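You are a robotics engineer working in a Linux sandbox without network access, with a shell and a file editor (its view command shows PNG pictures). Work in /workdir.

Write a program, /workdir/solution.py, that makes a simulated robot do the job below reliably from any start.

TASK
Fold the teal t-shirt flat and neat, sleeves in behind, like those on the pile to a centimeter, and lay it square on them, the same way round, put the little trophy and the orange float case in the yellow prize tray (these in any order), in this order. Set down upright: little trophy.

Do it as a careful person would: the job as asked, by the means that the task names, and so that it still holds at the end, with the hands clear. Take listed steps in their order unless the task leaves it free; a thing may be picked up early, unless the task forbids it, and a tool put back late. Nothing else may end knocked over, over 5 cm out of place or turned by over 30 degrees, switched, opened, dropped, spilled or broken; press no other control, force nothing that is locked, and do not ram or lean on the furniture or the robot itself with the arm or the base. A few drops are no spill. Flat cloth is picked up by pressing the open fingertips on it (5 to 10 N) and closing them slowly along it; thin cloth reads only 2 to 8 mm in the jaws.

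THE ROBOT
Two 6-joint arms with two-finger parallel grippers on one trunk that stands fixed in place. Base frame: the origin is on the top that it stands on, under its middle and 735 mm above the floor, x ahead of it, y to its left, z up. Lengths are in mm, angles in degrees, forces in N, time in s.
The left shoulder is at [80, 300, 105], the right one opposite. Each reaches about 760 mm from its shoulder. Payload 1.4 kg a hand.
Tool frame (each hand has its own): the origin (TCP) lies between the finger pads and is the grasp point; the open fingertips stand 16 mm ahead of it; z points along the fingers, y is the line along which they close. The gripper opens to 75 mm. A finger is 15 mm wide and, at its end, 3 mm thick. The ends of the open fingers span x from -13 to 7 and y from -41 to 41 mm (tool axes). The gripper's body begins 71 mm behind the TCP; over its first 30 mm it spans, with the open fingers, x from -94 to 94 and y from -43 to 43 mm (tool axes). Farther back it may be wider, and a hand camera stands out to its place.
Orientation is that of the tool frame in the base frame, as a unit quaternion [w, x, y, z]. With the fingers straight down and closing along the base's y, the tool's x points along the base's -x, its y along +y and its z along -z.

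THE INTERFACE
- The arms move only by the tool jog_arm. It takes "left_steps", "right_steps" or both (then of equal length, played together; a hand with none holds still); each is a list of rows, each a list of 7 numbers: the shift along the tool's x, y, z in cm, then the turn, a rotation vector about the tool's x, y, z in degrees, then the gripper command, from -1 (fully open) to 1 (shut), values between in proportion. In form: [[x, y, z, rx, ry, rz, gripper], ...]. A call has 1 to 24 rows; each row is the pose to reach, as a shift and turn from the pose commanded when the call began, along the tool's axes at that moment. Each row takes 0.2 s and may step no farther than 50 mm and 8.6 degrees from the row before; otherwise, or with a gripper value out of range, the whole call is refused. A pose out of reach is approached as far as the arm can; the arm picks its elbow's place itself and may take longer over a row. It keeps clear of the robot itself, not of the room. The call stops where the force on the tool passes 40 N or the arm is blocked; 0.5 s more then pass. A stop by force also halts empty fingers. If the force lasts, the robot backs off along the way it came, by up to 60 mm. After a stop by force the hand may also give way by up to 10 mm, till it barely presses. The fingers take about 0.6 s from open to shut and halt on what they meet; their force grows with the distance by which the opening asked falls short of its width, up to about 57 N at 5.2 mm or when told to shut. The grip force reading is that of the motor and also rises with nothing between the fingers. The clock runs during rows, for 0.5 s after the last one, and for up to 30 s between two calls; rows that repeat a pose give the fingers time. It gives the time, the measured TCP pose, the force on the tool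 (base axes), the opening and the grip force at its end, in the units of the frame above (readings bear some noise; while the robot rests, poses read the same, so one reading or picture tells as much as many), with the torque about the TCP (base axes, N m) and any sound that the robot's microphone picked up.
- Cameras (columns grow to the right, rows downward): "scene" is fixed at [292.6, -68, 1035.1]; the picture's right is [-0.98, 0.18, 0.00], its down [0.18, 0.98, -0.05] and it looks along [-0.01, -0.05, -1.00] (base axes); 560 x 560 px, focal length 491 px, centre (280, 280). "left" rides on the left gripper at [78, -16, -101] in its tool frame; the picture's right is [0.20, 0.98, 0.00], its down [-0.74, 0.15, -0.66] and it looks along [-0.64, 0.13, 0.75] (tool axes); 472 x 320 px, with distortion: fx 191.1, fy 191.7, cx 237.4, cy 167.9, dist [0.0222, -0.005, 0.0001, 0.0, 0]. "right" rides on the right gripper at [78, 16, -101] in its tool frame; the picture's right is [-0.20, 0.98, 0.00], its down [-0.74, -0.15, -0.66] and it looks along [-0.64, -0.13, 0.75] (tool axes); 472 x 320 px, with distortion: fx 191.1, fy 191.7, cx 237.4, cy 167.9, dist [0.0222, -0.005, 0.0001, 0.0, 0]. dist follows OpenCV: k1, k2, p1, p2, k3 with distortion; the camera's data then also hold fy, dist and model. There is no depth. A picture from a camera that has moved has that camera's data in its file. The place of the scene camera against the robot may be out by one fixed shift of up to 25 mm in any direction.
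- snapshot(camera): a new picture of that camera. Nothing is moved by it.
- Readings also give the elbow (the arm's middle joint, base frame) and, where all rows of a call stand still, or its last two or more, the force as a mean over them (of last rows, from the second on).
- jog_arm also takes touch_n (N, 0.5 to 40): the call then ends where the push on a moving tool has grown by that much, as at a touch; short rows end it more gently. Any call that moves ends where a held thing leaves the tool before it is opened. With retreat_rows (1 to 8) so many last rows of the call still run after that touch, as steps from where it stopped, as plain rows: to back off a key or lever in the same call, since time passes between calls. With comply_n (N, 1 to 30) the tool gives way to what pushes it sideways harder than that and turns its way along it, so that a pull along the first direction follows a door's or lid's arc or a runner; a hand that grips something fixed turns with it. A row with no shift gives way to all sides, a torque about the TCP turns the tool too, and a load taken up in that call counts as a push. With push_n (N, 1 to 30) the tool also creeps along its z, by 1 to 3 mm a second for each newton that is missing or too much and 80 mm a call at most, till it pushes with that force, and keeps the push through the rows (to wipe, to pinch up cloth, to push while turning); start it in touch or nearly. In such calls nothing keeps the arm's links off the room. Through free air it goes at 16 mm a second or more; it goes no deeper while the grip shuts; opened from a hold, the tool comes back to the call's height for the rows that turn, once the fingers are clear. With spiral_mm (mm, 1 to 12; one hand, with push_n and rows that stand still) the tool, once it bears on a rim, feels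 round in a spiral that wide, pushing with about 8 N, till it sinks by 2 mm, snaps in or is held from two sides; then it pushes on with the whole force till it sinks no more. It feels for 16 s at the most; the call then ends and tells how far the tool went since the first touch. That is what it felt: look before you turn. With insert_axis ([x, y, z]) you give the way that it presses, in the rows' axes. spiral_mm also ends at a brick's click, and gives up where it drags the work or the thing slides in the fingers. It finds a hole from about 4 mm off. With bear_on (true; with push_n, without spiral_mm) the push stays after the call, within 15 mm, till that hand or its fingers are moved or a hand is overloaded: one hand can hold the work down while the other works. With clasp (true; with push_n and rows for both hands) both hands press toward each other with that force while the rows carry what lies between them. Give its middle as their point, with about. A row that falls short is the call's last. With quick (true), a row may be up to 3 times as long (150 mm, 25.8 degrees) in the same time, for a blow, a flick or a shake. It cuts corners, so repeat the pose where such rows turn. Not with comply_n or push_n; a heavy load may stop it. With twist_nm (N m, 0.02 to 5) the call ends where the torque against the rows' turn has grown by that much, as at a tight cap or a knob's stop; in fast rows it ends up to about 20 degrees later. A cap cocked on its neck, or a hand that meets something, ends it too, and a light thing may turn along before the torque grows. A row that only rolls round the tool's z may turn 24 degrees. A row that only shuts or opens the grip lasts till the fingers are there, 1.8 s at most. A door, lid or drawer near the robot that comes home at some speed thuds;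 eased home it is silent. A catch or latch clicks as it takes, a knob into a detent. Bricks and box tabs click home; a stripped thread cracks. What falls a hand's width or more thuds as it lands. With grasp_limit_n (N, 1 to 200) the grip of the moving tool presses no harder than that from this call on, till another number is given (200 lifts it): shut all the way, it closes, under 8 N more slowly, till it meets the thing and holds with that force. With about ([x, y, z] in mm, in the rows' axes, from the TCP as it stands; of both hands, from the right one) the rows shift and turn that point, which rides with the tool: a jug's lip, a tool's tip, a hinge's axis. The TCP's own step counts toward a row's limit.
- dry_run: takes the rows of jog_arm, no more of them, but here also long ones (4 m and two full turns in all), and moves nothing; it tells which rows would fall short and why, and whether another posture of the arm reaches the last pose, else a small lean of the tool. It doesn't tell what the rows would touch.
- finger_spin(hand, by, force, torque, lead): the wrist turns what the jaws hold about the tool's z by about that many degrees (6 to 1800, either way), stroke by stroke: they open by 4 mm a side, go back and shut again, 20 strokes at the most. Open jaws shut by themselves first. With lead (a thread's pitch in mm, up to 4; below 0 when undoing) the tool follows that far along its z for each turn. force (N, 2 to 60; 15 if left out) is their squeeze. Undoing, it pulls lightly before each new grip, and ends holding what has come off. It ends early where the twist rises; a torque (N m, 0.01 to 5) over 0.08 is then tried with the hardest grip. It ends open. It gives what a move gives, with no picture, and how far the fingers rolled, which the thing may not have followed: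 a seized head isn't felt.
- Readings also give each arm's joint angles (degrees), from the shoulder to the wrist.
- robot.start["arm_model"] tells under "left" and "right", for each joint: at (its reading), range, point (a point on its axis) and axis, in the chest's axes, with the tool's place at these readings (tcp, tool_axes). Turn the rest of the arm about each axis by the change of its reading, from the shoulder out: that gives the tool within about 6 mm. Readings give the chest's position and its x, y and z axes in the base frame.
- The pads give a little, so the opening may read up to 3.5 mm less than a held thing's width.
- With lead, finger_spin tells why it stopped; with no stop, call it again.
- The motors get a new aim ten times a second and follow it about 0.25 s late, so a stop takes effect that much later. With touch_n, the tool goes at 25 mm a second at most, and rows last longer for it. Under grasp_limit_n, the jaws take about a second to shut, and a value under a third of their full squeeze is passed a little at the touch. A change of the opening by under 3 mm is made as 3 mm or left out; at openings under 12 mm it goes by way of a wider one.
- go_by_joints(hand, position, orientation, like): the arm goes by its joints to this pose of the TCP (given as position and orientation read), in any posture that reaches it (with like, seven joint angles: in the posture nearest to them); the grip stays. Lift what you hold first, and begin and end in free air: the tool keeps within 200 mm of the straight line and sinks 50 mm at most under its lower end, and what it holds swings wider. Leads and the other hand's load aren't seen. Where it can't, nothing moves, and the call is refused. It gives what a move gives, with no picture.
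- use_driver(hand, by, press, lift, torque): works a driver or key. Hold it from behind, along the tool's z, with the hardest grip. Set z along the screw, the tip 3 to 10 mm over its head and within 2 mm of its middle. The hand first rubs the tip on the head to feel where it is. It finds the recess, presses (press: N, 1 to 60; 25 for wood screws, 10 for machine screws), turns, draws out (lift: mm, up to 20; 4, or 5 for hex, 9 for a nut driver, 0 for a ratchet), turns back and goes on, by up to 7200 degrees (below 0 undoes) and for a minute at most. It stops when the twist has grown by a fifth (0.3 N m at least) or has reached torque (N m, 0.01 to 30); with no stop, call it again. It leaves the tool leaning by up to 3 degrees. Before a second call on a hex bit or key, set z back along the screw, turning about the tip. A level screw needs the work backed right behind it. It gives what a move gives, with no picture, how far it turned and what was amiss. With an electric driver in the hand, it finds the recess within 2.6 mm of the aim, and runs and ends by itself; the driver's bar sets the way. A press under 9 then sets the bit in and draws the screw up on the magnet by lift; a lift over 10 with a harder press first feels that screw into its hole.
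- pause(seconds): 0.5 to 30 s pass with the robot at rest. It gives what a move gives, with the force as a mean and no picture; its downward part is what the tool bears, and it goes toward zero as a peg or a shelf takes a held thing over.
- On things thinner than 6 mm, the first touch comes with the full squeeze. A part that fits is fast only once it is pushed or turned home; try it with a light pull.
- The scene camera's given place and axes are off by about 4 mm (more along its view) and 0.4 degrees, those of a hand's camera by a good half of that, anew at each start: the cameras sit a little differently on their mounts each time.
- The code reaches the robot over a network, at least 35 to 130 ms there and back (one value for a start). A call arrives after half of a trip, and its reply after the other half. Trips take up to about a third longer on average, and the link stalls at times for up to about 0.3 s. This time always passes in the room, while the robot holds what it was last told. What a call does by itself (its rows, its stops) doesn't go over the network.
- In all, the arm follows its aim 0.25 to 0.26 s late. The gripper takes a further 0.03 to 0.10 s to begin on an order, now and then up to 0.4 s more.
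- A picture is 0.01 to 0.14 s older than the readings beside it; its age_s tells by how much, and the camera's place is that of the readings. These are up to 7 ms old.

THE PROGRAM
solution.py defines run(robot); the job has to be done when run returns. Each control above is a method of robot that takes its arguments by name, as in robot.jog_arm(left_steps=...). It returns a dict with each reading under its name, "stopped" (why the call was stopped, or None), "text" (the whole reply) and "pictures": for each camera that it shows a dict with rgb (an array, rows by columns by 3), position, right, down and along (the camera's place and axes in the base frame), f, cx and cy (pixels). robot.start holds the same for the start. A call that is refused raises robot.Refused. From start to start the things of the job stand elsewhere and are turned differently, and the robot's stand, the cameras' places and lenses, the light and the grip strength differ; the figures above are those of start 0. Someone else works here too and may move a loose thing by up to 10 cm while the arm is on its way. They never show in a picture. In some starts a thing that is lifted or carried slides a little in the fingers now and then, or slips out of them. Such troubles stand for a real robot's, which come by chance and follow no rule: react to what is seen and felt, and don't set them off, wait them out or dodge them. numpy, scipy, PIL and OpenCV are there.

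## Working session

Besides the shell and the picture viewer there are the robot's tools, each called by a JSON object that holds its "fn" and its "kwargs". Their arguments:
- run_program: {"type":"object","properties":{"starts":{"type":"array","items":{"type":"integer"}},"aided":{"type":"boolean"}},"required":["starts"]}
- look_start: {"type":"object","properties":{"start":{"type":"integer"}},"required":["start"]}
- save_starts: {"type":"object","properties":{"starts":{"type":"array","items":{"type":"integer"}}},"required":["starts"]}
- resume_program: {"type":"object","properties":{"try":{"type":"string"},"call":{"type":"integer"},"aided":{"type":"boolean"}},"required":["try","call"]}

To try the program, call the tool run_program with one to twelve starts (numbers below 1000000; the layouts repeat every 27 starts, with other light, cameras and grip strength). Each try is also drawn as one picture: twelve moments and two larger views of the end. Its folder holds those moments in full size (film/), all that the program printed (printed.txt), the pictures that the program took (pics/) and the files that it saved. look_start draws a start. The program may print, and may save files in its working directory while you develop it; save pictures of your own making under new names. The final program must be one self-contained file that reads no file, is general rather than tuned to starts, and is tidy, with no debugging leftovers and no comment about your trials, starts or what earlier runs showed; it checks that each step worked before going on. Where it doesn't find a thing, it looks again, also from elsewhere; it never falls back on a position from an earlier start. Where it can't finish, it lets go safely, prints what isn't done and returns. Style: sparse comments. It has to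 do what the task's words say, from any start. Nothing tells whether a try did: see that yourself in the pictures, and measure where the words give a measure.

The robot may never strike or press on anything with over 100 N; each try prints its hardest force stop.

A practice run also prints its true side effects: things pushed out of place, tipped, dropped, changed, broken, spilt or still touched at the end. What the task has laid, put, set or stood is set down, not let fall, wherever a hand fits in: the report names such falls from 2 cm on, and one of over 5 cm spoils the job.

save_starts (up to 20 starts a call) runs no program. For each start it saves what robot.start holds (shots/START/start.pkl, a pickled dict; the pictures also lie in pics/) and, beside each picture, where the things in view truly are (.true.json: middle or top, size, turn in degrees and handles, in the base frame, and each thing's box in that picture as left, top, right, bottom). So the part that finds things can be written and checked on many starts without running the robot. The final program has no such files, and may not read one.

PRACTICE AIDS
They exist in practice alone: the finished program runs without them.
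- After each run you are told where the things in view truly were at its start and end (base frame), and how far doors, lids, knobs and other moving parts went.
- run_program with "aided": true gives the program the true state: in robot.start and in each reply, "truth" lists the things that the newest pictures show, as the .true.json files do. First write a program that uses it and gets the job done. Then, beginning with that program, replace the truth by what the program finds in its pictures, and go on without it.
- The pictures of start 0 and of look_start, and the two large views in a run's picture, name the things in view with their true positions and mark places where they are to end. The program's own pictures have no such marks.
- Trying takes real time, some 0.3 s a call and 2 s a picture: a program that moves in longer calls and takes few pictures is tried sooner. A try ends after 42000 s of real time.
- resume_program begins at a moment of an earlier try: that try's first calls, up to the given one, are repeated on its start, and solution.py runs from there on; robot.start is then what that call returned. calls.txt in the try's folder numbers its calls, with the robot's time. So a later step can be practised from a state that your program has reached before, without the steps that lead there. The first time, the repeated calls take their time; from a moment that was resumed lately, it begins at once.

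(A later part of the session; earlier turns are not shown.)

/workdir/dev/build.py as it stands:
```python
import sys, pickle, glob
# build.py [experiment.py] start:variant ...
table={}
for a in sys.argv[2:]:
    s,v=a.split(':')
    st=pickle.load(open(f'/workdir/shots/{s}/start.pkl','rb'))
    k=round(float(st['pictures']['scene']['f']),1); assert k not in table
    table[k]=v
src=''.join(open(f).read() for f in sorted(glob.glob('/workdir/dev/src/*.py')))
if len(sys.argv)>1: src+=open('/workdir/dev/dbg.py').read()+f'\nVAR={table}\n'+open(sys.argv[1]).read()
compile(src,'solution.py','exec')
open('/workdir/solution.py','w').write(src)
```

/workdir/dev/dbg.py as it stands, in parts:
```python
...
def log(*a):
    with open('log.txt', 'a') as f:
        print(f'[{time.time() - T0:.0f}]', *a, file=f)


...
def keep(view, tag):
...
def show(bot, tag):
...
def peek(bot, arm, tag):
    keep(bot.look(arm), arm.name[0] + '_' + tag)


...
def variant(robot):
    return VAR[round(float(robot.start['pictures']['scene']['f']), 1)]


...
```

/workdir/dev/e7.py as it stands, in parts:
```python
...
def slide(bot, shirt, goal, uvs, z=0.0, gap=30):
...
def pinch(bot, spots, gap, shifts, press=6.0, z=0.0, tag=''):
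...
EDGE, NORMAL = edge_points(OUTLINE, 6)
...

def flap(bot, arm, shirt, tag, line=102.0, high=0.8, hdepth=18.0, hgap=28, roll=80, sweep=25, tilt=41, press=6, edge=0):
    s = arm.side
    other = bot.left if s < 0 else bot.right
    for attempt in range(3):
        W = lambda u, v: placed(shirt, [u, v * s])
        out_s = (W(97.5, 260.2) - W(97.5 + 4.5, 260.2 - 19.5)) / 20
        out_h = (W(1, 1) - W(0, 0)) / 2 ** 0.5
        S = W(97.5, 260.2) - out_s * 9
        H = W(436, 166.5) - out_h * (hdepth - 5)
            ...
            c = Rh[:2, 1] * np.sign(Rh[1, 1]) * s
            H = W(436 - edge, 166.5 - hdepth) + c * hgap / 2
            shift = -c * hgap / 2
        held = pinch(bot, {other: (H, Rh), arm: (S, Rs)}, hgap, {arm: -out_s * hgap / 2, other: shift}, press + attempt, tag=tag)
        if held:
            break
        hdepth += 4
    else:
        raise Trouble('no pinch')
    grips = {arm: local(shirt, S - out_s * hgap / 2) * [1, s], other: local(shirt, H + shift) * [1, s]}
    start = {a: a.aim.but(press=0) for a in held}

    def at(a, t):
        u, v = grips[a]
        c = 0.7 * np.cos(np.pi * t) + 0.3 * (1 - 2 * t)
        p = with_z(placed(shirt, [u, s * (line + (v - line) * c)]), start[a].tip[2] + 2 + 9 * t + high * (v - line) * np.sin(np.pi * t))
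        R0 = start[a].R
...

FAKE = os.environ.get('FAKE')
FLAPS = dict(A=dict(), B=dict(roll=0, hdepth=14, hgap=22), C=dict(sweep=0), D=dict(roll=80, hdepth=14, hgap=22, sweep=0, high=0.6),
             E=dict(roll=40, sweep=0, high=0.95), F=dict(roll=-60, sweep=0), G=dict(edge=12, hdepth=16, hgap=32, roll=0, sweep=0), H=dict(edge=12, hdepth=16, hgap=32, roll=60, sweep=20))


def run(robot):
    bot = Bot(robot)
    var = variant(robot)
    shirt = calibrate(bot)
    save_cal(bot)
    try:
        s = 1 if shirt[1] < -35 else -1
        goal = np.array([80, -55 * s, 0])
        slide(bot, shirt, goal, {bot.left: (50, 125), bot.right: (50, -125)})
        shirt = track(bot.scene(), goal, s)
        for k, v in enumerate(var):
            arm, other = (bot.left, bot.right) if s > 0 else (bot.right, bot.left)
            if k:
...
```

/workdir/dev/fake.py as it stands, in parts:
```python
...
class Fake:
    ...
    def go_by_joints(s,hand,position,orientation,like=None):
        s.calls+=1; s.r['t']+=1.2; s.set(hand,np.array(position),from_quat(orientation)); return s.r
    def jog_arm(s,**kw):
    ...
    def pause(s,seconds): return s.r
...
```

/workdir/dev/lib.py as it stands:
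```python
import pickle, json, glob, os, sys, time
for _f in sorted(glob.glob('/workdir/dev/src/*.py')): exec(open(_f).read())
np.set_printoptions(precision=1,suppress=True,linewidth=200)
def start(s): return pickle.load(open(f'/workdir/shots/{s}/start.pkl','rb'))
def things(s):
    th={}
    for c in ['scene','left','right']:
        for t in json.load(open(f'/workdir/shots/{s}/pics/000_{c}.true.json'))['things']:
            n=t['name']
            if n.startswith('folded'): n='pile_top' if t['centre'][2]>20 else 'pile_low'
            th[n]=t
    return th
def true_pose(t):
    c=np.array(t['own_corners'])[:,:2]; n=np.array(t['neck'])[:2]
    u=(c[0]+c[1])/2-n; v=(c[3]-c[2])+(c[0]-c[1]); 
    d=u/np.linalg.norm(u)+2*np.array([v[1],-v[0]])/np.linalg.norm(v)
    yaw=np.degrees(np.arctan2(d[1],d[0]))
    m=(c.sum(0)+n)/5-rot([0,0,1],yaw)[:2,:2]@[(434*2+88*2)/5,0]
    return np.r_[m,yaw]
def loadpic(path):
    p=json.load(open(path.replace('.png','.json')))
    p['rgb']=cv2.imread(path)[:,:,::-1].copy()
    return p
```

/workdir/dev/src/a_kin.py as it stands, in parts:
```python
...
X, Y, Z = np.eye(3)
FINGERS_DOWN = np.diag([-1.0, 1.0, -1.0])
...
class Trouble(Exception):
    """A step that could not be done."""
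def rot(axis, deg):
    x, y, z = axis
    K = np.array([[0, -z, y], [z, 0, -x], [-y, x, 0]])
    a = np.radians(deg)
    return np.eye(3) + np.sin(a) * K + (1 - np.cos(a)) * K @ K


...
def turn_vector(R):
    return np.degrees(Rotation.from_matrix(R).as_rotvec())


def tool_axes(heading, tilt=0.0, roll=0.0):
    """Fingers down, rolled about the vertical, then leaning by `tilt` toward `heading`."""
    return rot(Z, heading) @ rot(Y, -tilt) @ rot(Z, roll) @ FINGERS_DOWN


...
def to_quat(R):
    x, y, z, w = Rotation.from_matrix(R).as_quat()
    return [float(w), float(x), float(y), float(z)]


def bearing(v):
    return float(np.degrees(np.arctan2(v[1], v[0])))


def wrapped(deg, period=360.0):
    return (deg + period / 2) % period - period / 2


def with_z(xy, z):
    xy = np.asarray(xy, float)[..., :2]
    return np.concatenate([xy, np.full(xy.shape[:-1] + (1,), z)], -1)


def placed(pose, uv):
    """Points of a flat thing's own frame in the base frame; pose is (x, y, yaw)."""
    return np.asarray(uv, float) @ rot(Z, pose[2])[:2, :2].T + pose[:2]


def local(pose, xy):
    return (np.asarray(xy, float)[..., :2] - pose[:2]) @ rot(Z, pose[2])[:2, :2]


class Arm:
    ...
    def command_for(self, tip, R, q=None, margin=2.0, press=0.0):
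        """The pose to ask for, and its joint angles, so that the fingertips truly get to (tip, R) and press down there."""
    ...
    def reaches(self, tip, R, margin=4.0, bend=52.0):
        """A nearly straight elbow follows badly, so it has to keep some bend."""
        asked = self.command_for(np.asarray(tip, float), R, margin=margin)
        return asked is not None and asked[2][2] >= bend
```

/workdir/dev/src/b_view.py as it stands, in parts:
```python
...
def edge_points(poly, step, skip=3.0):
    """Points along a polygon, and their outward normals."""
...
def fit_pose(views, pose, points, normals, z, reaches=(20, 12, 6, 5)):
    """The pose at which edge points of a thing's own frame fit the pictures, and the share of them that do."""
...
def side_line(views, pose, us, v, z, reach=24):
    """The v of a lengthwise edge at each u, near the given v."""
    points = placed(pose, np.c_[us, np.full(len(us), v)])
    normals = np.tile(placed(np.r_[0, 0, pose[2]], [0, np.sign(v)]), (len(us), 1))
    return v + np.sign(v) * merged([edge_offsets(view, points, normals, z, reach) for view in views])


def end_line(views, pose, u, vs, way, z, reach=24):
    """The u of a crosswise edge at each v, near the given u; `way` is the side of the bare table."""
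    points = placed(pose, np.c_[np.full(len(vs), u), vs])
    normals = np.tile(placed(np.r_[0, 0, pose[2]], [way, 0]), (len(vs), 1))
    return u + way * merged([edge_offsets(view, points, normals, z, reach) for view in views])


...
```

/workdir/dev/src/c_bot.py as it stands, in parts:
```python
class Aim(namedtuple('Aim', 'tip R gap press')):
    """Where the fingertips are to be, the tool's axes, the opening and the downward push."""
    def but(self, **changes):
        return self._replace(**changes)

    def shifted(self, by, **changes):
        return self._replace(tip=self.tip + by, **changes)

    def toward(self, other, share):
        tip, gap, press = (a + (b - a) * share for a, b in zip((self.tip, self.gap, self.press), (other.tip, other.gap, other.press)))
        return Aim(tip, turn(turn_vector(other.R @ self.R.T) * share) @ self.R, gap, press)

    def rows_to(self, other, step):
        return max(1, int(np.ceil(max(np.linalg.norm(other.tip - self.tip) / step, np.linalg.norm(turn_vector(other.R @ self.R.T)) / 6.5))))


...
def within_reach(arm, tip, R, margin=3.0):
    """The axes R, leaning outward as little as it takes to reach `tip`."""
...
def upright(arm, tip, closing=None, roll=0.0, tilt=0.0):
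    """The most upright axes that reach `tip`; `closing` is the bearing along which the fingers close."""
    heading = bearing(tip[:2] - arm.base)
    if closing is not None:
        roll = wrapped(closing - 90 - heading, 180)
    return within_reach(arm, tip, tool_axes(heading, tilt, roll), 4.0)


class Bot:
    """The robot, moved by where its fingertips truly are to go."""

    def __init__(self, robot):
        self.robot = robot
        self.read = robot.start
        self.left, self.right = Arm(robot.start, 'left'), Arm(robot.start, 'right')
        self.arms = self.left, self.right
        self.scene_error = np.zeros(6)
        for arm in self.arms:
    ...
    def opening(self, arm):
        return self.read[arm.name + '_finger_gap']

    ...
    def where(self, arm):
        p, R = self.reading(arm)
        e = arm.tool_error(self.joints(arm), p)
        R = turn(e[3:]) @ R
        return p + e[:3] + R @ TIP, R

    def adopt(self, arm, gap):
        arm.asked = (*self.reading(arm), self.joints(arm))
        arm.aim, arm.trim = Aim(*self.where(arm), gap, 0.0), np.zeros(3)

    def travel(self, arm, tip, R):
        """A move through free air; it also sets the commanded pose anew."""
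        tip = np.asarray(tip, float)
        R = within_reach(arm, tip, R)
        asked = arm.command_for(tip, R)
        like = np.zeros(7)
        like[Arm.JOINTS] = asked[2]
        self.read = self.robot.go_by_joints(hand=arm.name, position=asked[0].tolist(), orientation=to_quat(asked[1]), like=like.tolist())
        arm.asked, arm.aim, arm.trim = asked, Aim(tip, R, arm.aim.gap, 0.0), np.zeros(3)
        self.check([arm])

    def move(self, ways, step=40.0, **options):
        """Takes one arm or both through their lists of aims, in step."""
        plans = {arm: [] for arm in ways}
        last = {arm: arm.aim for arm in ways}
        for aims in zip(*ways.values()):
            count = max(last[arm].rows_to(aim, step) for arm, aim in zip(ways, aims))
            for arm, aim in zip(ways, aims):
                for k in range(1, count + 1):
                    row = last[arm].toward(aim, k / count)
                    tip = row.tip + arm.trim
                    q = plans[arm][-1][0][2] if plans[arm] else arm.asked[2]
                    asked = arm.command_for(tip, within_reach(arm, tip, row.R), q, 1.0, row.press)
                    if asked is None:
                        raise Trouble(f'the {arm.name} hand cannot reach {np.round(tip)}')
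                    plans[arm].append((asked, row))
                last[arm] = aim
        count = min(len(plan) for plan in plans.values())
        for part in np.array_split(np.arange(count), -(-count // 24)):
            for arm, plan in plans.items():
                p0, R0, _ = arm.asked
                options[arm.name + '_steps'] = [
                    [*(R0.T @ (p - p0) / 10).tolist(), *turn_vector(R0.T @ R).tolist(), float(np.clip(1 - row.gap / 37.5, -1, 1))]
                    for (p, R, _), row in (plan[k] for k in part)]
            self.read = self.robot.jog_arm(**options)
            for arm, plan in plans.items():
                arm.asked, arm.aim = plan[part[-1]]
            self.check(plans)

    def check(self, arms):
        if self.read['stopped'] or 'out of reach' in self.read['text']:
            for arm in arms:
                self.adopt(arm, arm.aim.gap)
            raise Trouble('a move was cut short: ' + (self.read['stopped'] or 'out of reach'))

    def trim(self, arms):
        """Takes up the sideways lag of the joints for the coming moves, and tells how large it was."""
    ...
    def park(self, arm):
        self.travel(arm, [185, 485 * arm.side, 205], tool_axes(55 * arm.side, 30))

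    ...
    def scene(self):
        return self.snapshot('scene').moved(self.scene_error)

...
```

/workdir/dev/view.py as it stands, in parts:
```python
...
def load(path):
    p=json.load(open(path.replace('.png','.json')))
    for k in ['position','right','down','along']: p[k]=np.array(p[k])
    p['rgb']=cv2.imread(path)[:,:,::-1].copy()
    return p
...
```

View /workdir/dev/o.png

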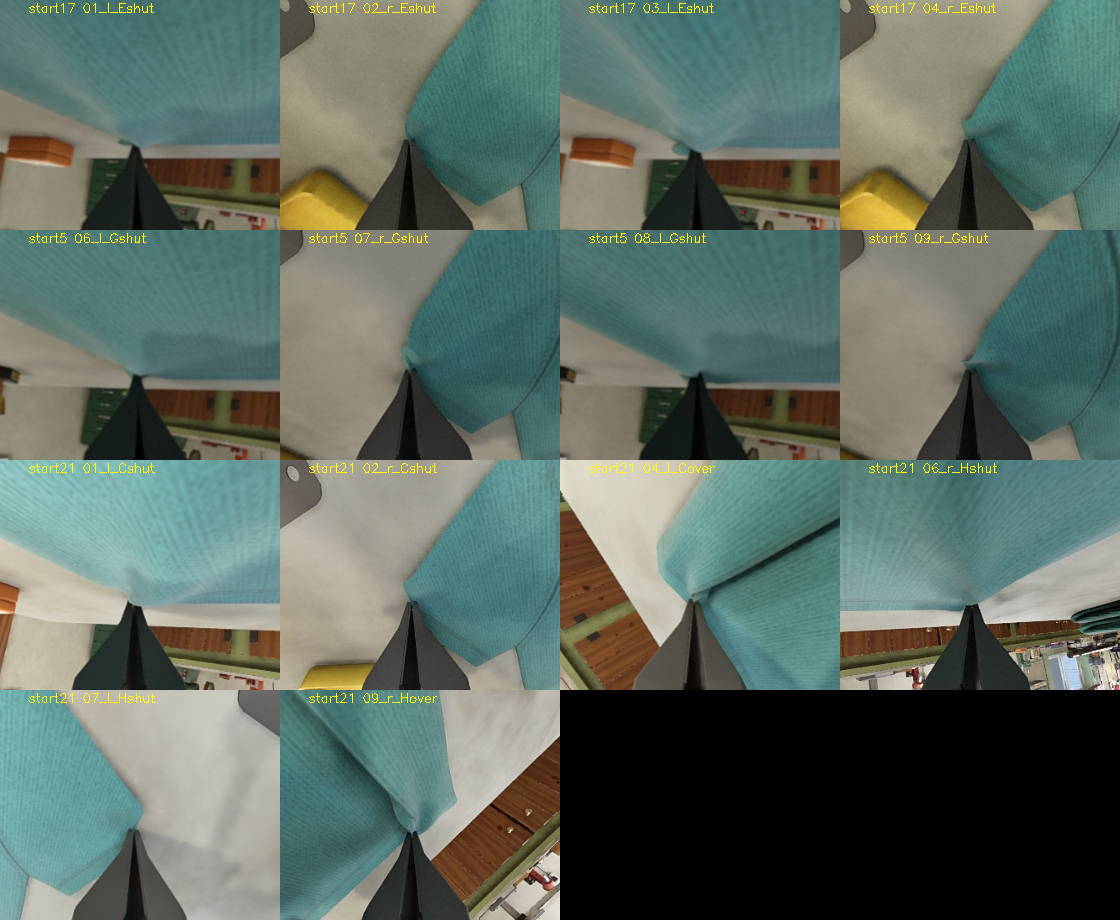

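```bash
cd /workdir; python3 - <<'E'
s=open('dev/src/c_bot.py').read()
old=s[s.index("    def move(self, ways"):s.index("    def check(self, arms):")]
new='''    def plan(self, arm, asked, last, aim, count):
        """Rows from one aim to the next; None where they would be too long."""
        rows = []
        for k in range(1, count + 1):
            row = last.toward(aim, k / count)
            tip, before = row.tip + arm.trim, asked
            asked = arm.command_for(tip, within_reach(arm, tip, row.R), asked[2], 1.0, row.press)
            if asked is None:
                raise Trouble(f'the {arm.name} hand cannot reach {np.round(tip)}')
            if np.linalg.norm(asked[0] - before[0]) > 49 or np.linalg.norm(turn_vector(asked[1] @ before[1].T)) > 8.3:
                return None
            rows.append((asked, row))
        return rows

    def move(self, ways, step=40.0, **options):
        """Takes one arm or both through their lists of aims, in step."""
        plans = {arm: [(arm.asked, arm.aim)] for arm in ways}
        for aims in zip(*ways.values()):
            least = max(plans[arm][-1][1].rows_to(aim, step) for arm, aim in zip(ways, aims))
            for count in range(least, least + 12):
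                legs = [self.plan(arm, *plans[arm][-1], aim, count) for arm, aim in zip(ways, aims)]
                if all(legs):
                    break
            else:
                raise Trouble('no smooth way was found for a move')
            for arm, leg in zip(ways, legs):
                plans[arm] += leg
        count = min(len(plan) for plan in plans.values())
        for part in np.array_split(np.arange(1, count), -(-(count - 1) // 24)):
            for arm, plan in plans.items():
                p0, R0, _ = arm.asked
                options[arm.name + '_steps'] = [
                    [*(R0.T @ (p - p0) / 10).tolist(), *turn_vector(R0.T @ R).tolist(), float(np.clip(1 - row.gap / 37.5, -1, 1))]
                    for (p, R, _), row in (plan[k] for k in part)]
            self.read = self.robot.jog_arm(**options)
            for arm, plan in plans.items():
                arm.asked, arm.aim = plan[part[-1]]
            self.check(plans)

'''
s=s.replace(old,new)
old=s[s.index("        self.read = self.robot.go_by_joints"):s.index("        arm.asked, arm.aim, arm.trim = asked")]
new='''        try:
            self.read = self.robot.go_by_joints(hand=arm.name, position=asked[0].tolist(), orientation=to_quat(asked[1]), like=like.tolist())
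        except self.robot.Refused:
            arm.trim = np.zeros(3)
            return self.move({arm: [Aim(tip, R, arm.aim.gap, 0.0)]})
'''
s=s.replace(old,new)
s=s.replace('''class Bot:
''','''def leaning(arm, tip, closing, least=0):
    """Axes that close level along a bearing and lean outward no more than it takes to reach `tip`."""
    heading = bearing(tip[:2] - arm.base)
    heading += wrapped(closing - 90 - heading, 180)
    for tilt in range(least, 46, 2):
        if arm.reaches(tip, tool_axes(heading, tilt)):
            return tool_axes(heading, tilt)
    return upright(arm, tip)


class Bot:
''')
open('dev/src/c_bot.py','w').write(s)
d=open('dev/dbg.py').read()
d+='''

FAKE = os.environ.get('FAKE')


def resume(robot, start, cal):
    first = robot.start
    robot.start = pickle.load(open(f'/workdir/shots/{start}/start.pkl', 'rb'))
    bot = Bot(robot)
    if not FAKE:
        bot.scene_error, bot.left.errors, bot.right.errors = pickle.load(open(f'/workdir/runs/{cal}/cal.pkl', 'rb'))
    bot.read = robot.pause(seconds=0.5)
    for arm in bot.arms:
        bot.adopt(arm, 30)
        bot.park(arm)
    return bot
'''
open('dev/dbg.py','w').write(d)
e=open('dev/e7.py').read()
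base=e[:e.index("def flap(")]
open('dev/base.py','w').write(base)
b=open('dev/build.py').read()
b=b.replace("+open(sys.argv[1]).read()","+open(sys.argv[1]).read().replace('#BASE',open('/workdir/dev/base.py').read())")
open('dev/build.py','w').write(b)
E
cat > dev/e8.py <<'E'
#BASE
COLLAR = (np.abs(EDGE[:, 1]) < 75) & (EDGE[:, 0] < 50)


def strip_frame(view, guess):
    pts, nrm = edge_points(np.array([(20, 98), (436, 100), (436, -100), (20, -98)]), 8)
    k = pts[:, 0] > 25
    pose, ok = fit_pose([view], guess, np.vstack([pts[k], EDGE[COLLAR]]), np.vstack([nrm[k], NORMAL[COLLAR]]), 3, (20, 14, 10))
    log('strip', pose, ok)
    return pose if not FAKE else np.array(guess, float)


def half(bot, shirt, view, tag, line=228.0, high=0.65, bite=26, gap=34, beta=52, twist=100):
    W = lambda u, v: placed(shirt, [u, v])
    spots, shifts = {}, {}
    for arm in bot.arms:
        s = arm.side
        v = np.nanmedian(side_line([view], shirt, np.arange(380, 430, 8), 98 * s, 5)) if not FAKE else 98 * s
        u = np.nanmedian(end_line([view], shirt, 436, s * np.arange(55, 85, 5), 1, 5)) if not FAKE else 436
        log('corner', u, v)
        out = rot(Z, shirt[2] + s * beta)[:2, 0]
        xy = W(u, v) - out * (bite + 6 - gap / 2)
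        spots[arm] = (xy, leaning(arm, with_z(xy, 20), bearing(out)))
        log('tilt', np.degrees(np.arccos(-spots[arm][1][2, 2])))
        shifts[arm] = -out * gap / 2
    held = pinch(bot, spots, gap, shifts, z=2, tag=tag)
    if not held:
        raise Trouble('no pinch')
    start = {a: a.aim.but(press=0) for a in held}

    def at(a, t):
        u, v = local(shirt, start[a].tip)
        c = 0.7 * np.cos(np.pi * t) + 0.3 * (1 - 2 * t)
        p = with_z(W(line + (u - line) * c, v), start[a].tip[2] + 2 + 14 * t + high * (u - line) * np.sin(np.pi * t))
        h0 = bearing(start[a].R[:2, 1]) - 90
        tilt0 = np.degrees(np.arccos(-start[a].R[2, 2]))
        dh = -a.side * 35 * t
        return Aim(p, tool_axes(h0 + dh, tilt0 + (25 - tilt0) * t, -a.side * twist * t - dh), 0, 0)
    bot.move({a: [at(a, k / 18) for k in range(10)] for a in held}, step=45)
    show(bot, tag + 'top')
    bot.move({a: [at(a, k / 18) for k in range(10, 19)] for a in held}, step=45)
    for a in held:
        peek(bot, a, tag + 'over')
    bot.move({a: [a.aim.shifted(Z, gap=24), a.aim.shifted(2 * Z, gap=24), a.aim.shifted(-8 * X + 15 * Z, gap=24), a.aim.shifted(-8 * X + 60 * Z, gap=24)] for a in held}, step=30)
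    for a in held:
        bot.park(a)
    show(bot, tag)


def run(robot):
    bot = resume(robot, 3, '010_start3')
    try:
        shirt = strip_frame(bot.scene(), [88, 51, -2])
        goal = np.array([125, 0, 0])
        slide(bot, shirt, goal, {bot.right: (70, -65), bot.left: (350, -60)}, z=5)
        view = keep(bot.scene(), 'S_strip')
        shirt = strip_frame(view, goal)
        half(bot, shirt, view, 'half')
    except Trouble as e:
        log(e)
E
python3 dev/build.py dev/e8.py && python3 dev/fake.py 3
```

```text
[0] strip [75.9 28.1  5.7] 0.019867549668874173
[0] floors [ 1.1 -4. ]
[0] strip [124.7  14.7  -2.9] 0.013245033112582781
[0] corner 436 98
[1] tilt 24.000000000000004
[1] corner 436 -98
[1] tilt 24.000000000000004
[1] floors [-4.6 -4.6]
[1] gaps [3, 3]
3 calls 22 t 42
```

{"fn": "resume_program", "kwargs": {"try": "010_start3", "call": 100, "aided": true}}

```text
start 3: the program ran to its end; ended at 144 s after 31 calls; force stops 0; side effects: none; picture: runs/011_start3/film.png
truly, at the start (base frame, mm): teal t-shirt middle [356.0, -110.0, 2.0], its own corners (two of the hem, then the upper outer ends) [[587.0, 57.0, 2.0], [587.0, -276.0, 2.0], [241.0, -362.0, 3.0], [241.0, 142.0, 3.0]], the middle of its top edge [153.0, -110.0, 2.0], 100% lying open; little trophy middle [447.0, -472.0, 26.0], turned -104.0 degrees; derby tray top [283.0, -436.0, 4.0], turned 79.0 degrees; orange float case middle [411.0, -371.0, 11.0], turned 102.0 degrees; folded teal t-shirt middle [328.0, 306.0, 31.0], turned 96.0 degrees; folded teal t-shirt middle [328.0, 299.0, 10.0], turned 94.0 degrees; spoon case middle [392.0, 457.0, 8.0], turned 82.0 degrees; jig case middle [482.0, 460.0, 8.0], turned 96.0 degrees; sinker tin middle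 [302.0, 455.0, 8.0], turned 90.0 degrees; yellow prize tray middle [283.0, -436.0, 14.0], turned 79.0 degrees; flat box left side middle [399.0, 541.0, 2.0], turned to 0.0 degrees (shut 90.0, open 0.0); flat box left back ear middle [305.0, 541.0, 2.0], turned to 0.0 degrees (shut 90.0, open 0.0); flat box left front ear middle [495.0, 541.0, 2.0], turned to -0.0 degrees (shut 90.0, open 0.0); flat box middle [399.0, 655.0, 2.0], turned 90.0 degrees; flat box front wall middle [493.0, 655.0, 2.0], turned to -0.0 degrees (shut 90.0, open 0.0); flat box wall top middle [519.0, 655.0, 2.0], turned to -0.0 degrees (shut 90.0, open 0.0)
truly, at the end (base frame, mm): teal t-shirt middle [255.0, 1.0, 12.0], its own corners (two of the hem, then the upper outer ends) [[162.0, 88.0, 22.0], [153.0, -78.0, 11.0], [227.0, 31.0, 13.0], [231.0, -42.0, 11.0]], the middle of its top edge [130.0, -3.0, 2.0], 33% lying open; little trophy middle [447.0, -472.0, 26.0], turned -104.0 degrees; derby tray top [283.0, -436.0, 4.0], turned 79.0 degrees; orange float case middle [411.0, -371.0, 11.0], turned 102.0 degrees; yellow prize tray middle [283.0, -436.0, 14.0], turned 79.0 degrees; sinker tin middle [302.0, 455.0, 8.0], turned 90.0 degrees; folded teal t-shirt middle [328.0, 306.0, 31.0], turned 96.0 degrees; spoon case middle [392.0, 457.0, 8.0], turned 82.0 degrees; flat box left side middle [399.0, 541.0, 2.0], turned to 0.0 degrees (shut 90.0, open 0.0); folded teal t-shirt middle [328.0, 299.0, 10.0], turned 94.0 degrees; jig case middle [482.0, 460.0, 8.0], turned 96.0 degrees; flat box left front ear middle [495.0, 541.0, 2.0], turned to -0.0 degrees (shut 90.0, open 0.0)
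truly, parts that move: flat box left side turns from 90 (shut) to 0 (open) degrees: 0 at the start, 0 to 0 on the way, 0 at the end; flat box left back ear turns from 90 (shut) to 0 (open) degrees: 0 at the start, 0 to 0 on the way, 0 at the end; flat box left front ear turns from 90 (shut) to 0 (open) degrees: -0 at the start, -0 to -0 on the way, -0 at the end; flat box front wall turns from 90 (shut) to 0 (open) degrees: -0 at the start, -0 to -0 on the way, -0 at the end; flat box wall top turns from 90 (shut) to 0 (open) degrees: -0 at the start, -0 to -0 on the way, -0 at the end; flat box left lid wing turns from 90 (shut) to 0 (open) degrees: 0 at the start, 0 to 0 on the way, 0 at the end; flat box lid turns from 90 (shut) to 0 (open) degrees: -0 at the start, -0 to -0 on the way, -0 at the end; flat box back wall turns from 90 (shut) to 0 (open) degrees: -0 at the start, -0 to -0 on the way, -0 at the end
```

```bash
cd /workdir; python3 dev/vw.py 60,600,-200,200,1.1,4 3 runs/011_start3/v/*; grep -v " t=\|pic \|cal " runs/011_start3/log.txt | cut -c1-270; tail -3 runs/011_start3/calls.txt
```

```text
[751] strip [86.7 51.2 -2.3] 0.5894039735099338
[773] floors [5.3 5. ]
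[834] strip [125.2  -1.2   0.2] 0.5629139072847682
[834] corner 424.75751100372463 98.22839191183623
[834] tilt 21.999999999999996
[834] corner 433.9945377055002 -99.24651851209751
[835] tilt 24.000000000000004
[871] floors [4.5 5. ]
[918] gaps [3.3, 3.3]
[979] halftop {'centre': [299.0, 0.0, 29.0], 'top_z': 145.0, 'own_corners': [[354.0, 70.0, 135.0], [346.0, -54.0, 129.0], [228.0, 27.0, 16.0], [232.0, -42.0, 12.0]], 'lies_open': 0.38, 'neck': [130.0, -3.0, 2.0]}
[1089] half {'centre': [255.0, 1.0, 12.0], 'top_z': 48.0, 'own_corners': [[162.0, 88.0, 22.0], [153.0, -78.0, 11.0], [227.0, 31.0, 13.0], [231.0, -42.0, 11.0]], 'lies_open': 0.33, 'neck': [130.0, -3.0, 2.0]}
129 141.9 s go_by_joints
130 144.2 s go_by_joints
131 144.3 s snapshot
```

View /workdir/dev/o.png

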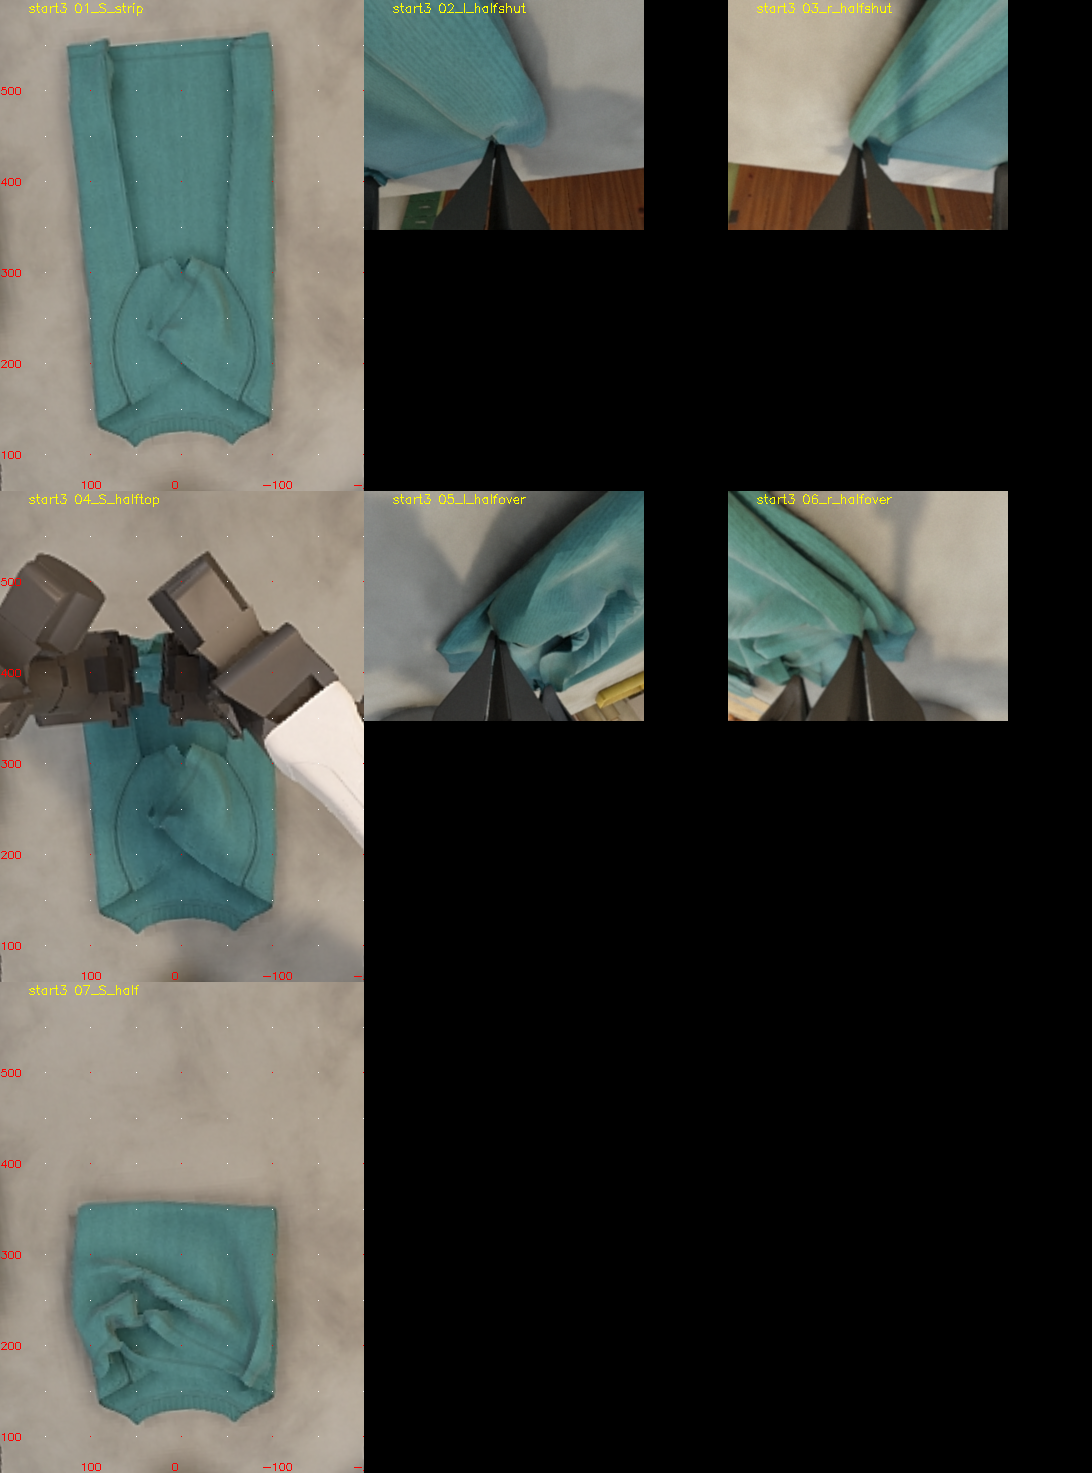

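```bash
cd /workdir
tail -4 runs/010_start14/calls.txt; python3 - <<'E'
s=open('dev/e8.py').read()
s=s.replace("98 * s, 5))","104 * s, 5, 36))").replace("s * np.arange(55, 85, 5), 1, 5))","v - s * np.arange(12, 40, 5), 1, 5))")
s=s.replace("W(line + (u - line) * c, v)","W(line + (u - line) * c, v + a.side * spread * min(1, 4 * t))").replace("twist=100):","twist=100, spread=4):")
s=s.replace("bite=26, gap=34","bite=24, gap=36")
s=s[:s.index("def run(robot)")]+'''def run(robot):
    n = int(variant(robot))
    bot = resume(robot, n, f'010_start{n}')
    try:
        side = 1 if n == 14 else -1
        shirt = strip_frame(bot.scene(), [96, 40 * side, -1])
        goal = np.array([125, 0, 0])
        a, b = (bot.right, bot.left) if side > 0 else (bot.left, bot.right)
        slide(bot, shirt, goal, {a: (70, -65 * side), b: (350, -65 * side)}, z=5)
        view = keep(bot.scene(), 'S_strip')
        shirt = strip_frame(view, goal)
        half(bot, shirt, view, 'half', **(dict() if n == 14 else dict(high=0.85, twist=70, spread=7)))
    except Trouble as e:
        log(e)
'''
open('dev/e8.py','w').write(s)
E
python3 dev/build.py dev/e8.py 14:14 21:21 && python3 dev/fake.py 14 21 | grep -i "calls\|reach\|err"
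```

```text
97 105.3 s go_by_joints
98 107.0 s go_by_joints
99 107.2 s snapshot
100 109.0 s go_by_joints
14 calls 22 t 42
21 calls 22 t 43
```

{"fn": "resume_program", "kwargs": {"try": "010_start14", "call": 99, "aided": true}}

```text
start 14: the program ran to its end; ended at 147 s after 33 calls; force stops 0; side effects: none; picture: runs/012_start14/film.png
truly, at the start (base frame, mm): teal t-shirt middle [382.0, -64.0, 2.0], its own corners (two of the hem, then the upper outer ends) [[615.0, 101.0, 2.0], [612.0, -232.0, 2.0], [265.0, -315.0, 3.0], [269.0, 189.0, 3.0]], the middle of its top edge [179.0, -62.0, 2.0], 100% lying open; little trophy middle [369.0, -313.0, 26.0], turned -45.0 degrees; derby tray top [239.0, -419.0, 4.0], turned 85.0 degrees; orange float case middle [508.0, -315.0, 11.0], turned -89.0 degrees; folded teal t-shirt middle [345.0, 338.0, 31.0], turned 94.0 degrees; folded teal t-shirt middle [344.0, 333.0, 10.0], turned 92.0 degrees; yellow prize tray middle [239.0, -419.0, 14.0], turned 85.0 degrees; spoon case middle [392.0, 507.0, 8.0], turned 82.0 degrees; sinker tin middle [302.0, 505.0, 8.0], turned 90.0 degrees; jig case middle [482.0, 510.0, 8.0], turned 96.0 degrees; flat box left side middle [399.0, 591.0, 2.0], turned to 0.0 degrees (shut 90.0, open 0.0); flat box left front ear middle [495.0, 591.0, 2.0], turned to -0.0 degrees (shut 90.0, open 0.0); flat box middle [399.0, 705.0, 2.0], turned 90.0 degrees; flat box front wall middle [493.0, 705.0, 2.0], turned to -0.0 degrees (shut 90.0, open 0.0); flat box wall top middle [519.0, 705.0, 2.0], turned to -0.0 degrees (shut 90.0, open 0.0); flat box inner wall middle [544.0, 705.0, 2.0], turned to 0.0 degrees (shut 90.0, open 0.0)
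truly, at the end (base frame, mm): teal t-shirt middle [252.0, -2.0, 11.0], its own corners (two of the hem, then the upper outer ends) [[151.0, 39.0, 7.0], [180.0, -98.0, 16.0], [231.0, 34.0, 12.0], [229.0, -37.0, 12.0]], the middle of its top edge [132.0, 0.0, 2.0], 32% lying open; little trophy middle [369.0, -313.0, 26.0], turned -45.0 degrees; derby tray top [239.0, -419.0, 4.0], turned 85.0 degrees; orange float case middle [508.0, -315.0, 11.0], turned -89.0 degrees; yellow prize tray middle [239.0, -419.0, 14.0], turned 85.0 degrees; sinker tin middle [302.0, 505.0, 8.0], turned 90.0 degrees; folded teal t-shirt middle [345.0, 338.0, 31.0], turned 94.0 degrees; folded teal t-shirt middle [344.0, 333.0, 10.0], turned 92.0 degrees; box leaflet middle [3.0, 705.0, 133.0], turned 90.0 degrees
truly, parts that move: flat box left side turns from 90 (shut) to 0 (open) degrees: 0 at the start, 0 to 0 on the way, 0 at the end; flat box left front ear turns from 90 (shut) to 0 (open) degrees: -0 at the start, -0 to -0 on the way, -0 at the end; flat box front wall turns from 90 (shut) to 0 (open) degrees: -0 at the start, -0 to -0 on the way, -0 at the end; flat box wall top turns from 90 (shut) to 0 (open) degrees: -0 at the start, -0 to -0 on the way, -0 at the end; flat box inner wall turns from 90 (shut) to 0 (open) degrees: 0 at the start, 0 to 0 on the way, 0 at the end; flat box left lid wing turns from 90 (shut) to 0 (open) degrees: 0 at the start, 0 to 0 on the way, 0 at the end; flat box lid turns from 90 (shut) to 0 (open) degrees: -0 at the start, -0 to -0 on the way, -0 at the end; flat box lid flap turns from 90 (shut) to 0 (open) degrees: 0 at the start, 0 to 0 on the way, 0 at the end
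```

{"fn": "resume_program", "kwargs": {"try": "010_start21", "call": 97, "aided": true}}

```text
start 21: the program ran to its end; ended at 136 s after 31 calls; force stops 0; side effects: none; picture: runs/013_start21/film.png
truly, at the start (base frame, mm): teal t-shirt middle [356.0, 40.0, 2.0], its own corners (two of the hem, then the upper outer ends) [[587.0, 207.0, 2.0], [587.0, -126.0, 2.0], [241.0, -212.0, 3.0], [241.0, 292.0, 3.0]], the middle of its top edge [153.0, 40.0, 2.0], 100% lying open; little trophy middle [449.0, -319.0, 26.0], turned 80.0 degrees; derby tray top [274.0, -295.0, 4.0], turned 70.0 degrees; orange float case middle [452.0, -225.0, 11.0], turned 92.0 degrees; folded teal t-shirt middle [431.0, 411.0, 31.0], turned 106.0 degrees; folded teal t-shirt middle [433.0, 402.0, 10.0], turned 103.0 degrees; yellow prize tray middle [274.0, -295.0, 14.0], turned 70.0 degrees; spoon case middle [392.0, 607.0, 8.0], turned 82.0 degrees; jig case middle [482.0, 610.0, 8.0], turned 96.0 degrees; flat box left side middle [399.0, 691.0, 2.0], turned to 0.0 degrees (shut 90.0, open 0.0); flat box left front ear middle [495.0, 691.0, 2.0], turned to -0.0 degrees (shut 90.0, open 0.0)
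truly, at the end (base frame, mm): teal t-shirt middle [252.0, 2.0, 11.0], its own corners (two of the hem, then the upper outer ends) [[160.0, 52.0, 6.0], [151.0, -81.0, 14.0], [230.0, 37.0, 12.0], [240.0, -43.0, 15.0]], the middle of its top edge [136.0, 12.0, 2.0], 32% lying open; little trophy middle [449.0, -319.0, 26.0], turned 80.0 degrees; derby tray top [274.0, -295.0, 4.0], turned 70.0 degrees; orange float case middle [452.0, -225.0, 11.0], turned 92.0 degrees; yellow prize tray middle [274.0, -295.0, 14.0], turned 70.0 degrees; folded teal t-shirt middle [431.0, 411.0, 31.0], turned 106.0 degrees; folded teal t-shirt middle [433.0, 402.0, 10.0], turned 103.0 degrees
truly, parts that move: flat box left side turns from 90 (shut) to 0 (open) degrees: 0 at the start, 0 to 0 on the way, 0 at the end; flat box left front ear turns from 90 (shut) to 0 (open) degrees: -0 at the start, -0 to -0 on the way, -0 at the end
```

```bash
cd /workdir; python3 dev/vw.py 80,600,-160,160,1.25,4 5 runs/012_start14/v/*{strip,shut,over,half}.png runs/013_start21/v/*{strip,shut,over,half}.png; grep -hv " t=\|pic \|cal " runs/012_start14/log.txt runs/013_start21/log.txt | cut -c1-230
```

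```text
[924] strip [93.7 35.1  1.5] 0.5364238410596026
[971] floors [3.4 5.8]
[1034] strip [123.3  -0.8   0.4] 0.6622516556291391
[1034] corner 436.8229565105315 91.07893353074053
[1034] tilt 24.000000000000004
[1034] corner 434.06619708807784 -100.61458659403806
[1034] tilt 19.999999999999993
[1097] floors [1.3 0.8]
[1148] gaps [3.6, 2.0]
[1197] halftop {'centre': [302.0, -2.0, 26.0], 'top_z': 143.0, 'own_corners': [[338.0, 35.0, 134.0], [339.0, -81.0, 116.0], [234.0, 36.0, 13.0], [232.0, -33.0, 15.0]], 'lies_open': 0.39, 'neck': [134.0, 2.0, 2.0]}
[1286] half {'centre': [252.0, -2.0, 11.0], 'top_z': 44.0, 'own_corners': [[151.0, 39.0, 7.0], [180.0, -98.0, 16.0], [231.0, 34.0, 12.0], [229.0, -37.0, 12.0]], 'lies_open': 0.32, 'neck': [132.0, 0.0, 2.0]}
[535] strip [ 90.6 -40.3  -1.5] 0.5099337748344371
[563] floors [4.9 9.7]
[617] strip [124.5   2.4  -0.7] 0.6225165562913907
[617] corner 435.6937845551463 101.55457614896797
[617] tilt 24.000000000000004
[617] corner 435.85961951371587 -96.68118028662363
[617] tilt 24.000000000000004
[645] floors [5.  5.2]
[679] gaps [4.0, 2.5]
[716] halftop {'centre': [297.0, 2.0, 40.0], 'top_z': 184.0, 'own_corners': [[352.0, 45.0, 177.0], [344.0, -52.0, 169.0], [232.0, 37.0, 13.0], [243.0, -41.0, 18.0]], 'lies_open': 0.34, 'neck': [136.0, 12.0, 2.0]}
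[784] half {'centre': [252.0, 2.0, 11.0], 'top_z': 37.0, 'own_corners': [[160.0, 52.0, 6.0], [151.0, -81.0, 14.0], [230.0, 37.0, 12.0], [240.0, -43.0, 15.0]], 'lies_open': 0.32, 'neck': [136.0, 12.0, 2.0]}
```

View /workdir/dev/o.png

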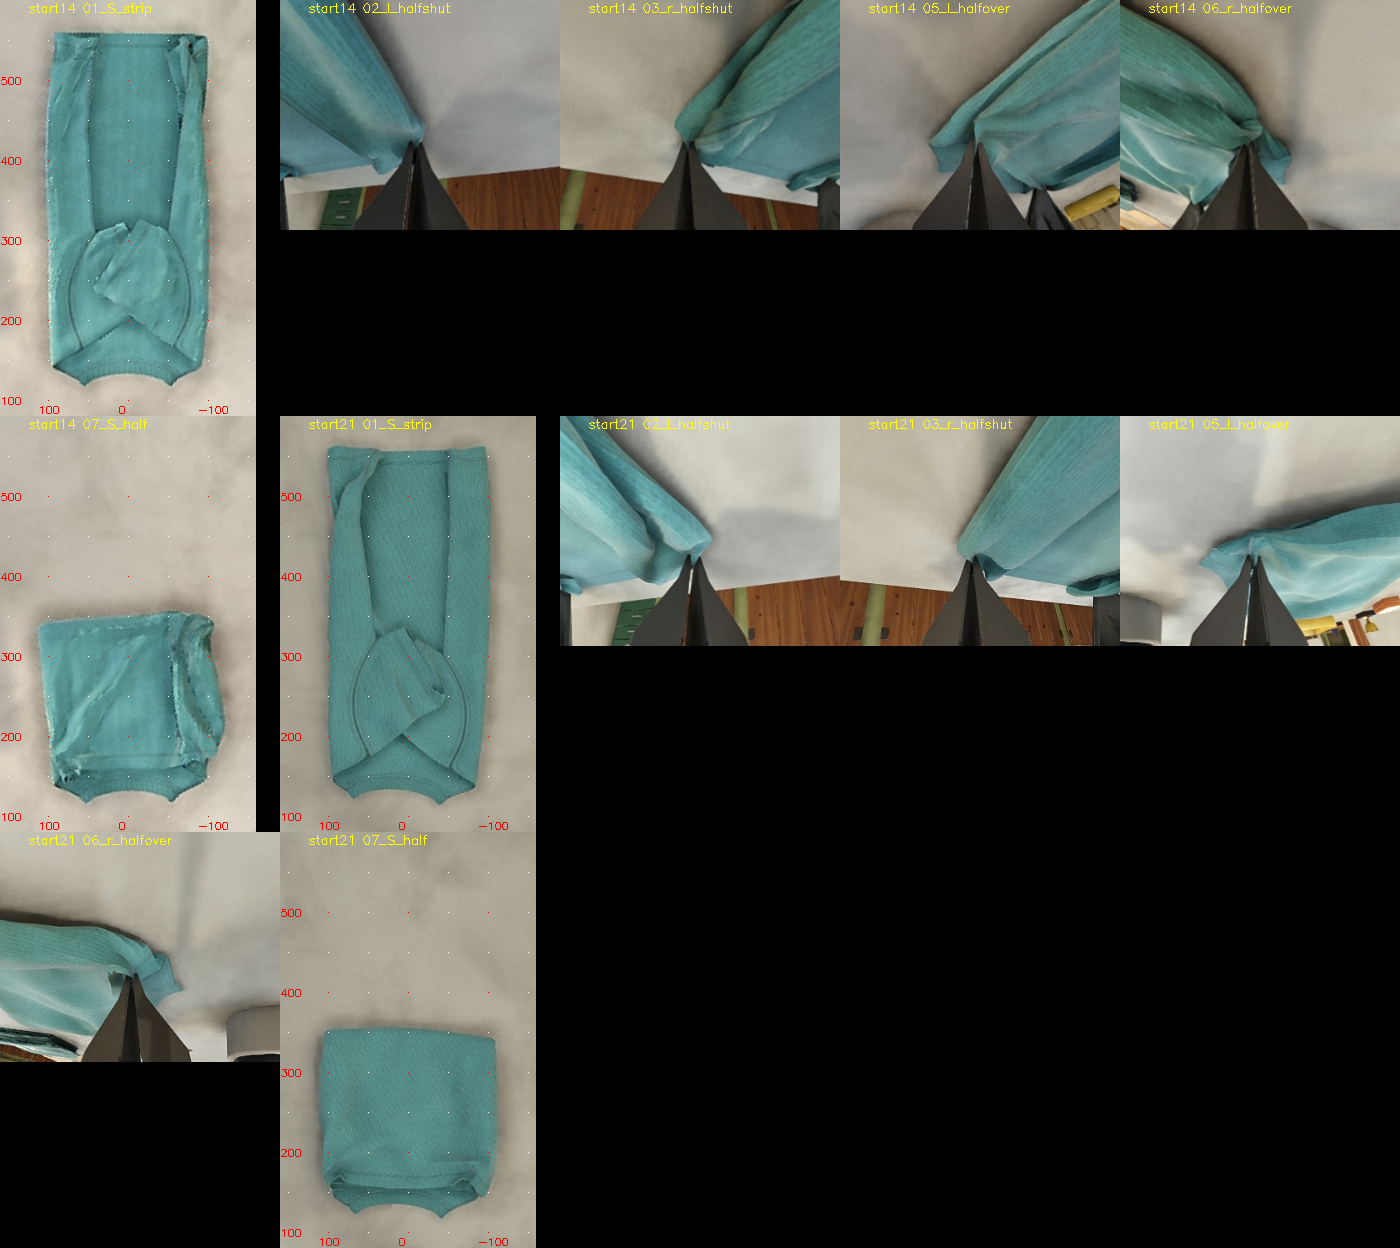

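```bash
cd /workdir
tail -2 runs/013_start21/calls.txt
cat > dev/e9.py <<'E'
#BASE
def edge_grab(bot, spots, gap=46, bite=34, press=6, tag=''):
    """spots: arm -> (edge point, outward unit, R)"""
    hs, shifts = {}, {}
    for arm, (xy, out, R) in spots.items():
        hs[arm] = (np.asarray(xy) - out * (bite - gap / 2), R)
        shifts[arm] = -out * gap / 2
    for arm, (xy, R) in hs.items():
        bot.travel(arm, with_z(xy, 85), R)
    for h in (52, 42):
        bot.move({arm: [Aim(with_z(xy, h), R, gap, 0)] for arm, (xy, R) in hs.items()})
        bot.trim(hs)
    bot.move({arm: [arm.aim.but(tip=with_z(arm.aim.tip, 14)), arm.aim.but(tip=with_z(arm.aim.tip, 5), press=3)] for arm in hs}, step=15)
    for arm in hs:
        arm.aim = arm.aim.but(tip=with_z(arm.aim.tip, bot.where(arm)[0][2]))
        peek(bot, arm, tag + 'down')
    k = int(gap / 7)
    bot.move({arm: [arm.aim.shifted(with_z(shifts[arm], 0) * i / k, gap=gap * (1 - i / k), press=press) for i in [*range(k + 1), k]] for arm in hs})
    for arm in hs:
        peek(bot, arm, tag + 'shut')
    log('gaps', [bot.opening(a) for a in hs])


def scoop_axes(out, lean, along=0.0):
    """Closing along `out`, fingers leaning inward by `lean` and toward +90 degrees from inward by `along`."""
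    return rot(Z, bearing(-out)) @ rot(Y, -lean) @ rot(X, along) @ rot(Z, 90) @ FINGERS_DOWN


def run(robot):
    bot = resume(robot, 21, '010_start21')
    L, Rr = bot.left, bot.right
    try:
        edge_grab(bot, {L: ((245, 108), Y[:2], scoop_axes(Y[:2], 14, 10))}, tag='one')
        a = L.aim.but(press=0)
        bot.travel(Rr, [260, -330, 130], tool_axes(90, 35))
        R1 = scoop_axes(Y[:2], 0, 22)
        way = [Aim(np.array([245, 74 - 150 * (1 - np.cos(t * np.pi / 2)), 8 + 215 * np.sin(t * np.pi / 2)]), a.toward(a.but(R=R1), t).R, 0, 0) for t in np.linspace(0, 1, 9)]
        way = [w.but(tip=w.tip + [0, 110 * t ** 2, 0]) for w, t in zip(way, np.linspace(0, 1, 9))]
        bot.move({L: way[:5]})
        peek(bot, Rr, 'mid')
        bot.move({L: way[5:]})
        peek(bot, Rr, 'hang')
        peek(bot, L, 'hang')
        show(bot, 'hang')
        pile = np.array([431, 411, 16])
        R2 = rot(Z, 16) @ scoop_axes(Y[:2], 0, 32)
        P = lambda v, z: with_z(placed(pile, [-10, v]), z)
        bot.move({L: [Aim(L.aim.tip + [20, 30, 25], R2, 0, 0), Aim(P(90, 248), R2, 0, 0)]}, step=30)
        peek(bot, L, 'over')
        R3 = rot(Z, 16) @ scoop_axes(Y[:2], -30, 20)
        way = [Aim(P(90 - 165 * np.sin(t * np.pi / 2) ** 1.3, 58 + 160 * np.cos(t * np.pi / 2)), L.aim.toward(L.aim.but(R=R3), t).R, 0, 0) for t in np.linspace(0, 1, 9)]
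        bot.move({L: way}, step=30)
        peek(bot, L, 'laid')
        d = L.aim.R[:, 2]
        bot.move({L: [L.aim.but(gap=26), L.aim.shifted(Z, gap=26), L.aim.shifted(-40 * d, gap=26), L.aim.shifted(-40 * d + 60 * Z, gap=26)]})
        bot.travel(L, [370, 390, 200], tool_axes(16, 12))
        peek(bot, L, 'end')
        bot.park(L)
        show(bot, 'end')
    except Trouble as e:
        log(e)
E
python3 dev/build.py dev/e9.py && python3 dev/fake.py 21
```

```text
127 136.0 s go_by_joints
128 136.1 s snapshot
[0] gaps [3]
[0] the right hand cannot reach [ 260. -330.  130.]
21 calls 7 t 8
```

```bash
cd /workdir; sed -i 's/bot.travel(Rr, \[260, -330, 130\], tool_axes(90, 35))/bot.travel(Rr, [165, -170, 150], tool_axes(58, 35))/' dev/e9.py; python3 dev/build.py dev/e9.py && python3 dev/fake.py 21
```

```text
[0] gaps [3]
21 calls 15 t 24
```

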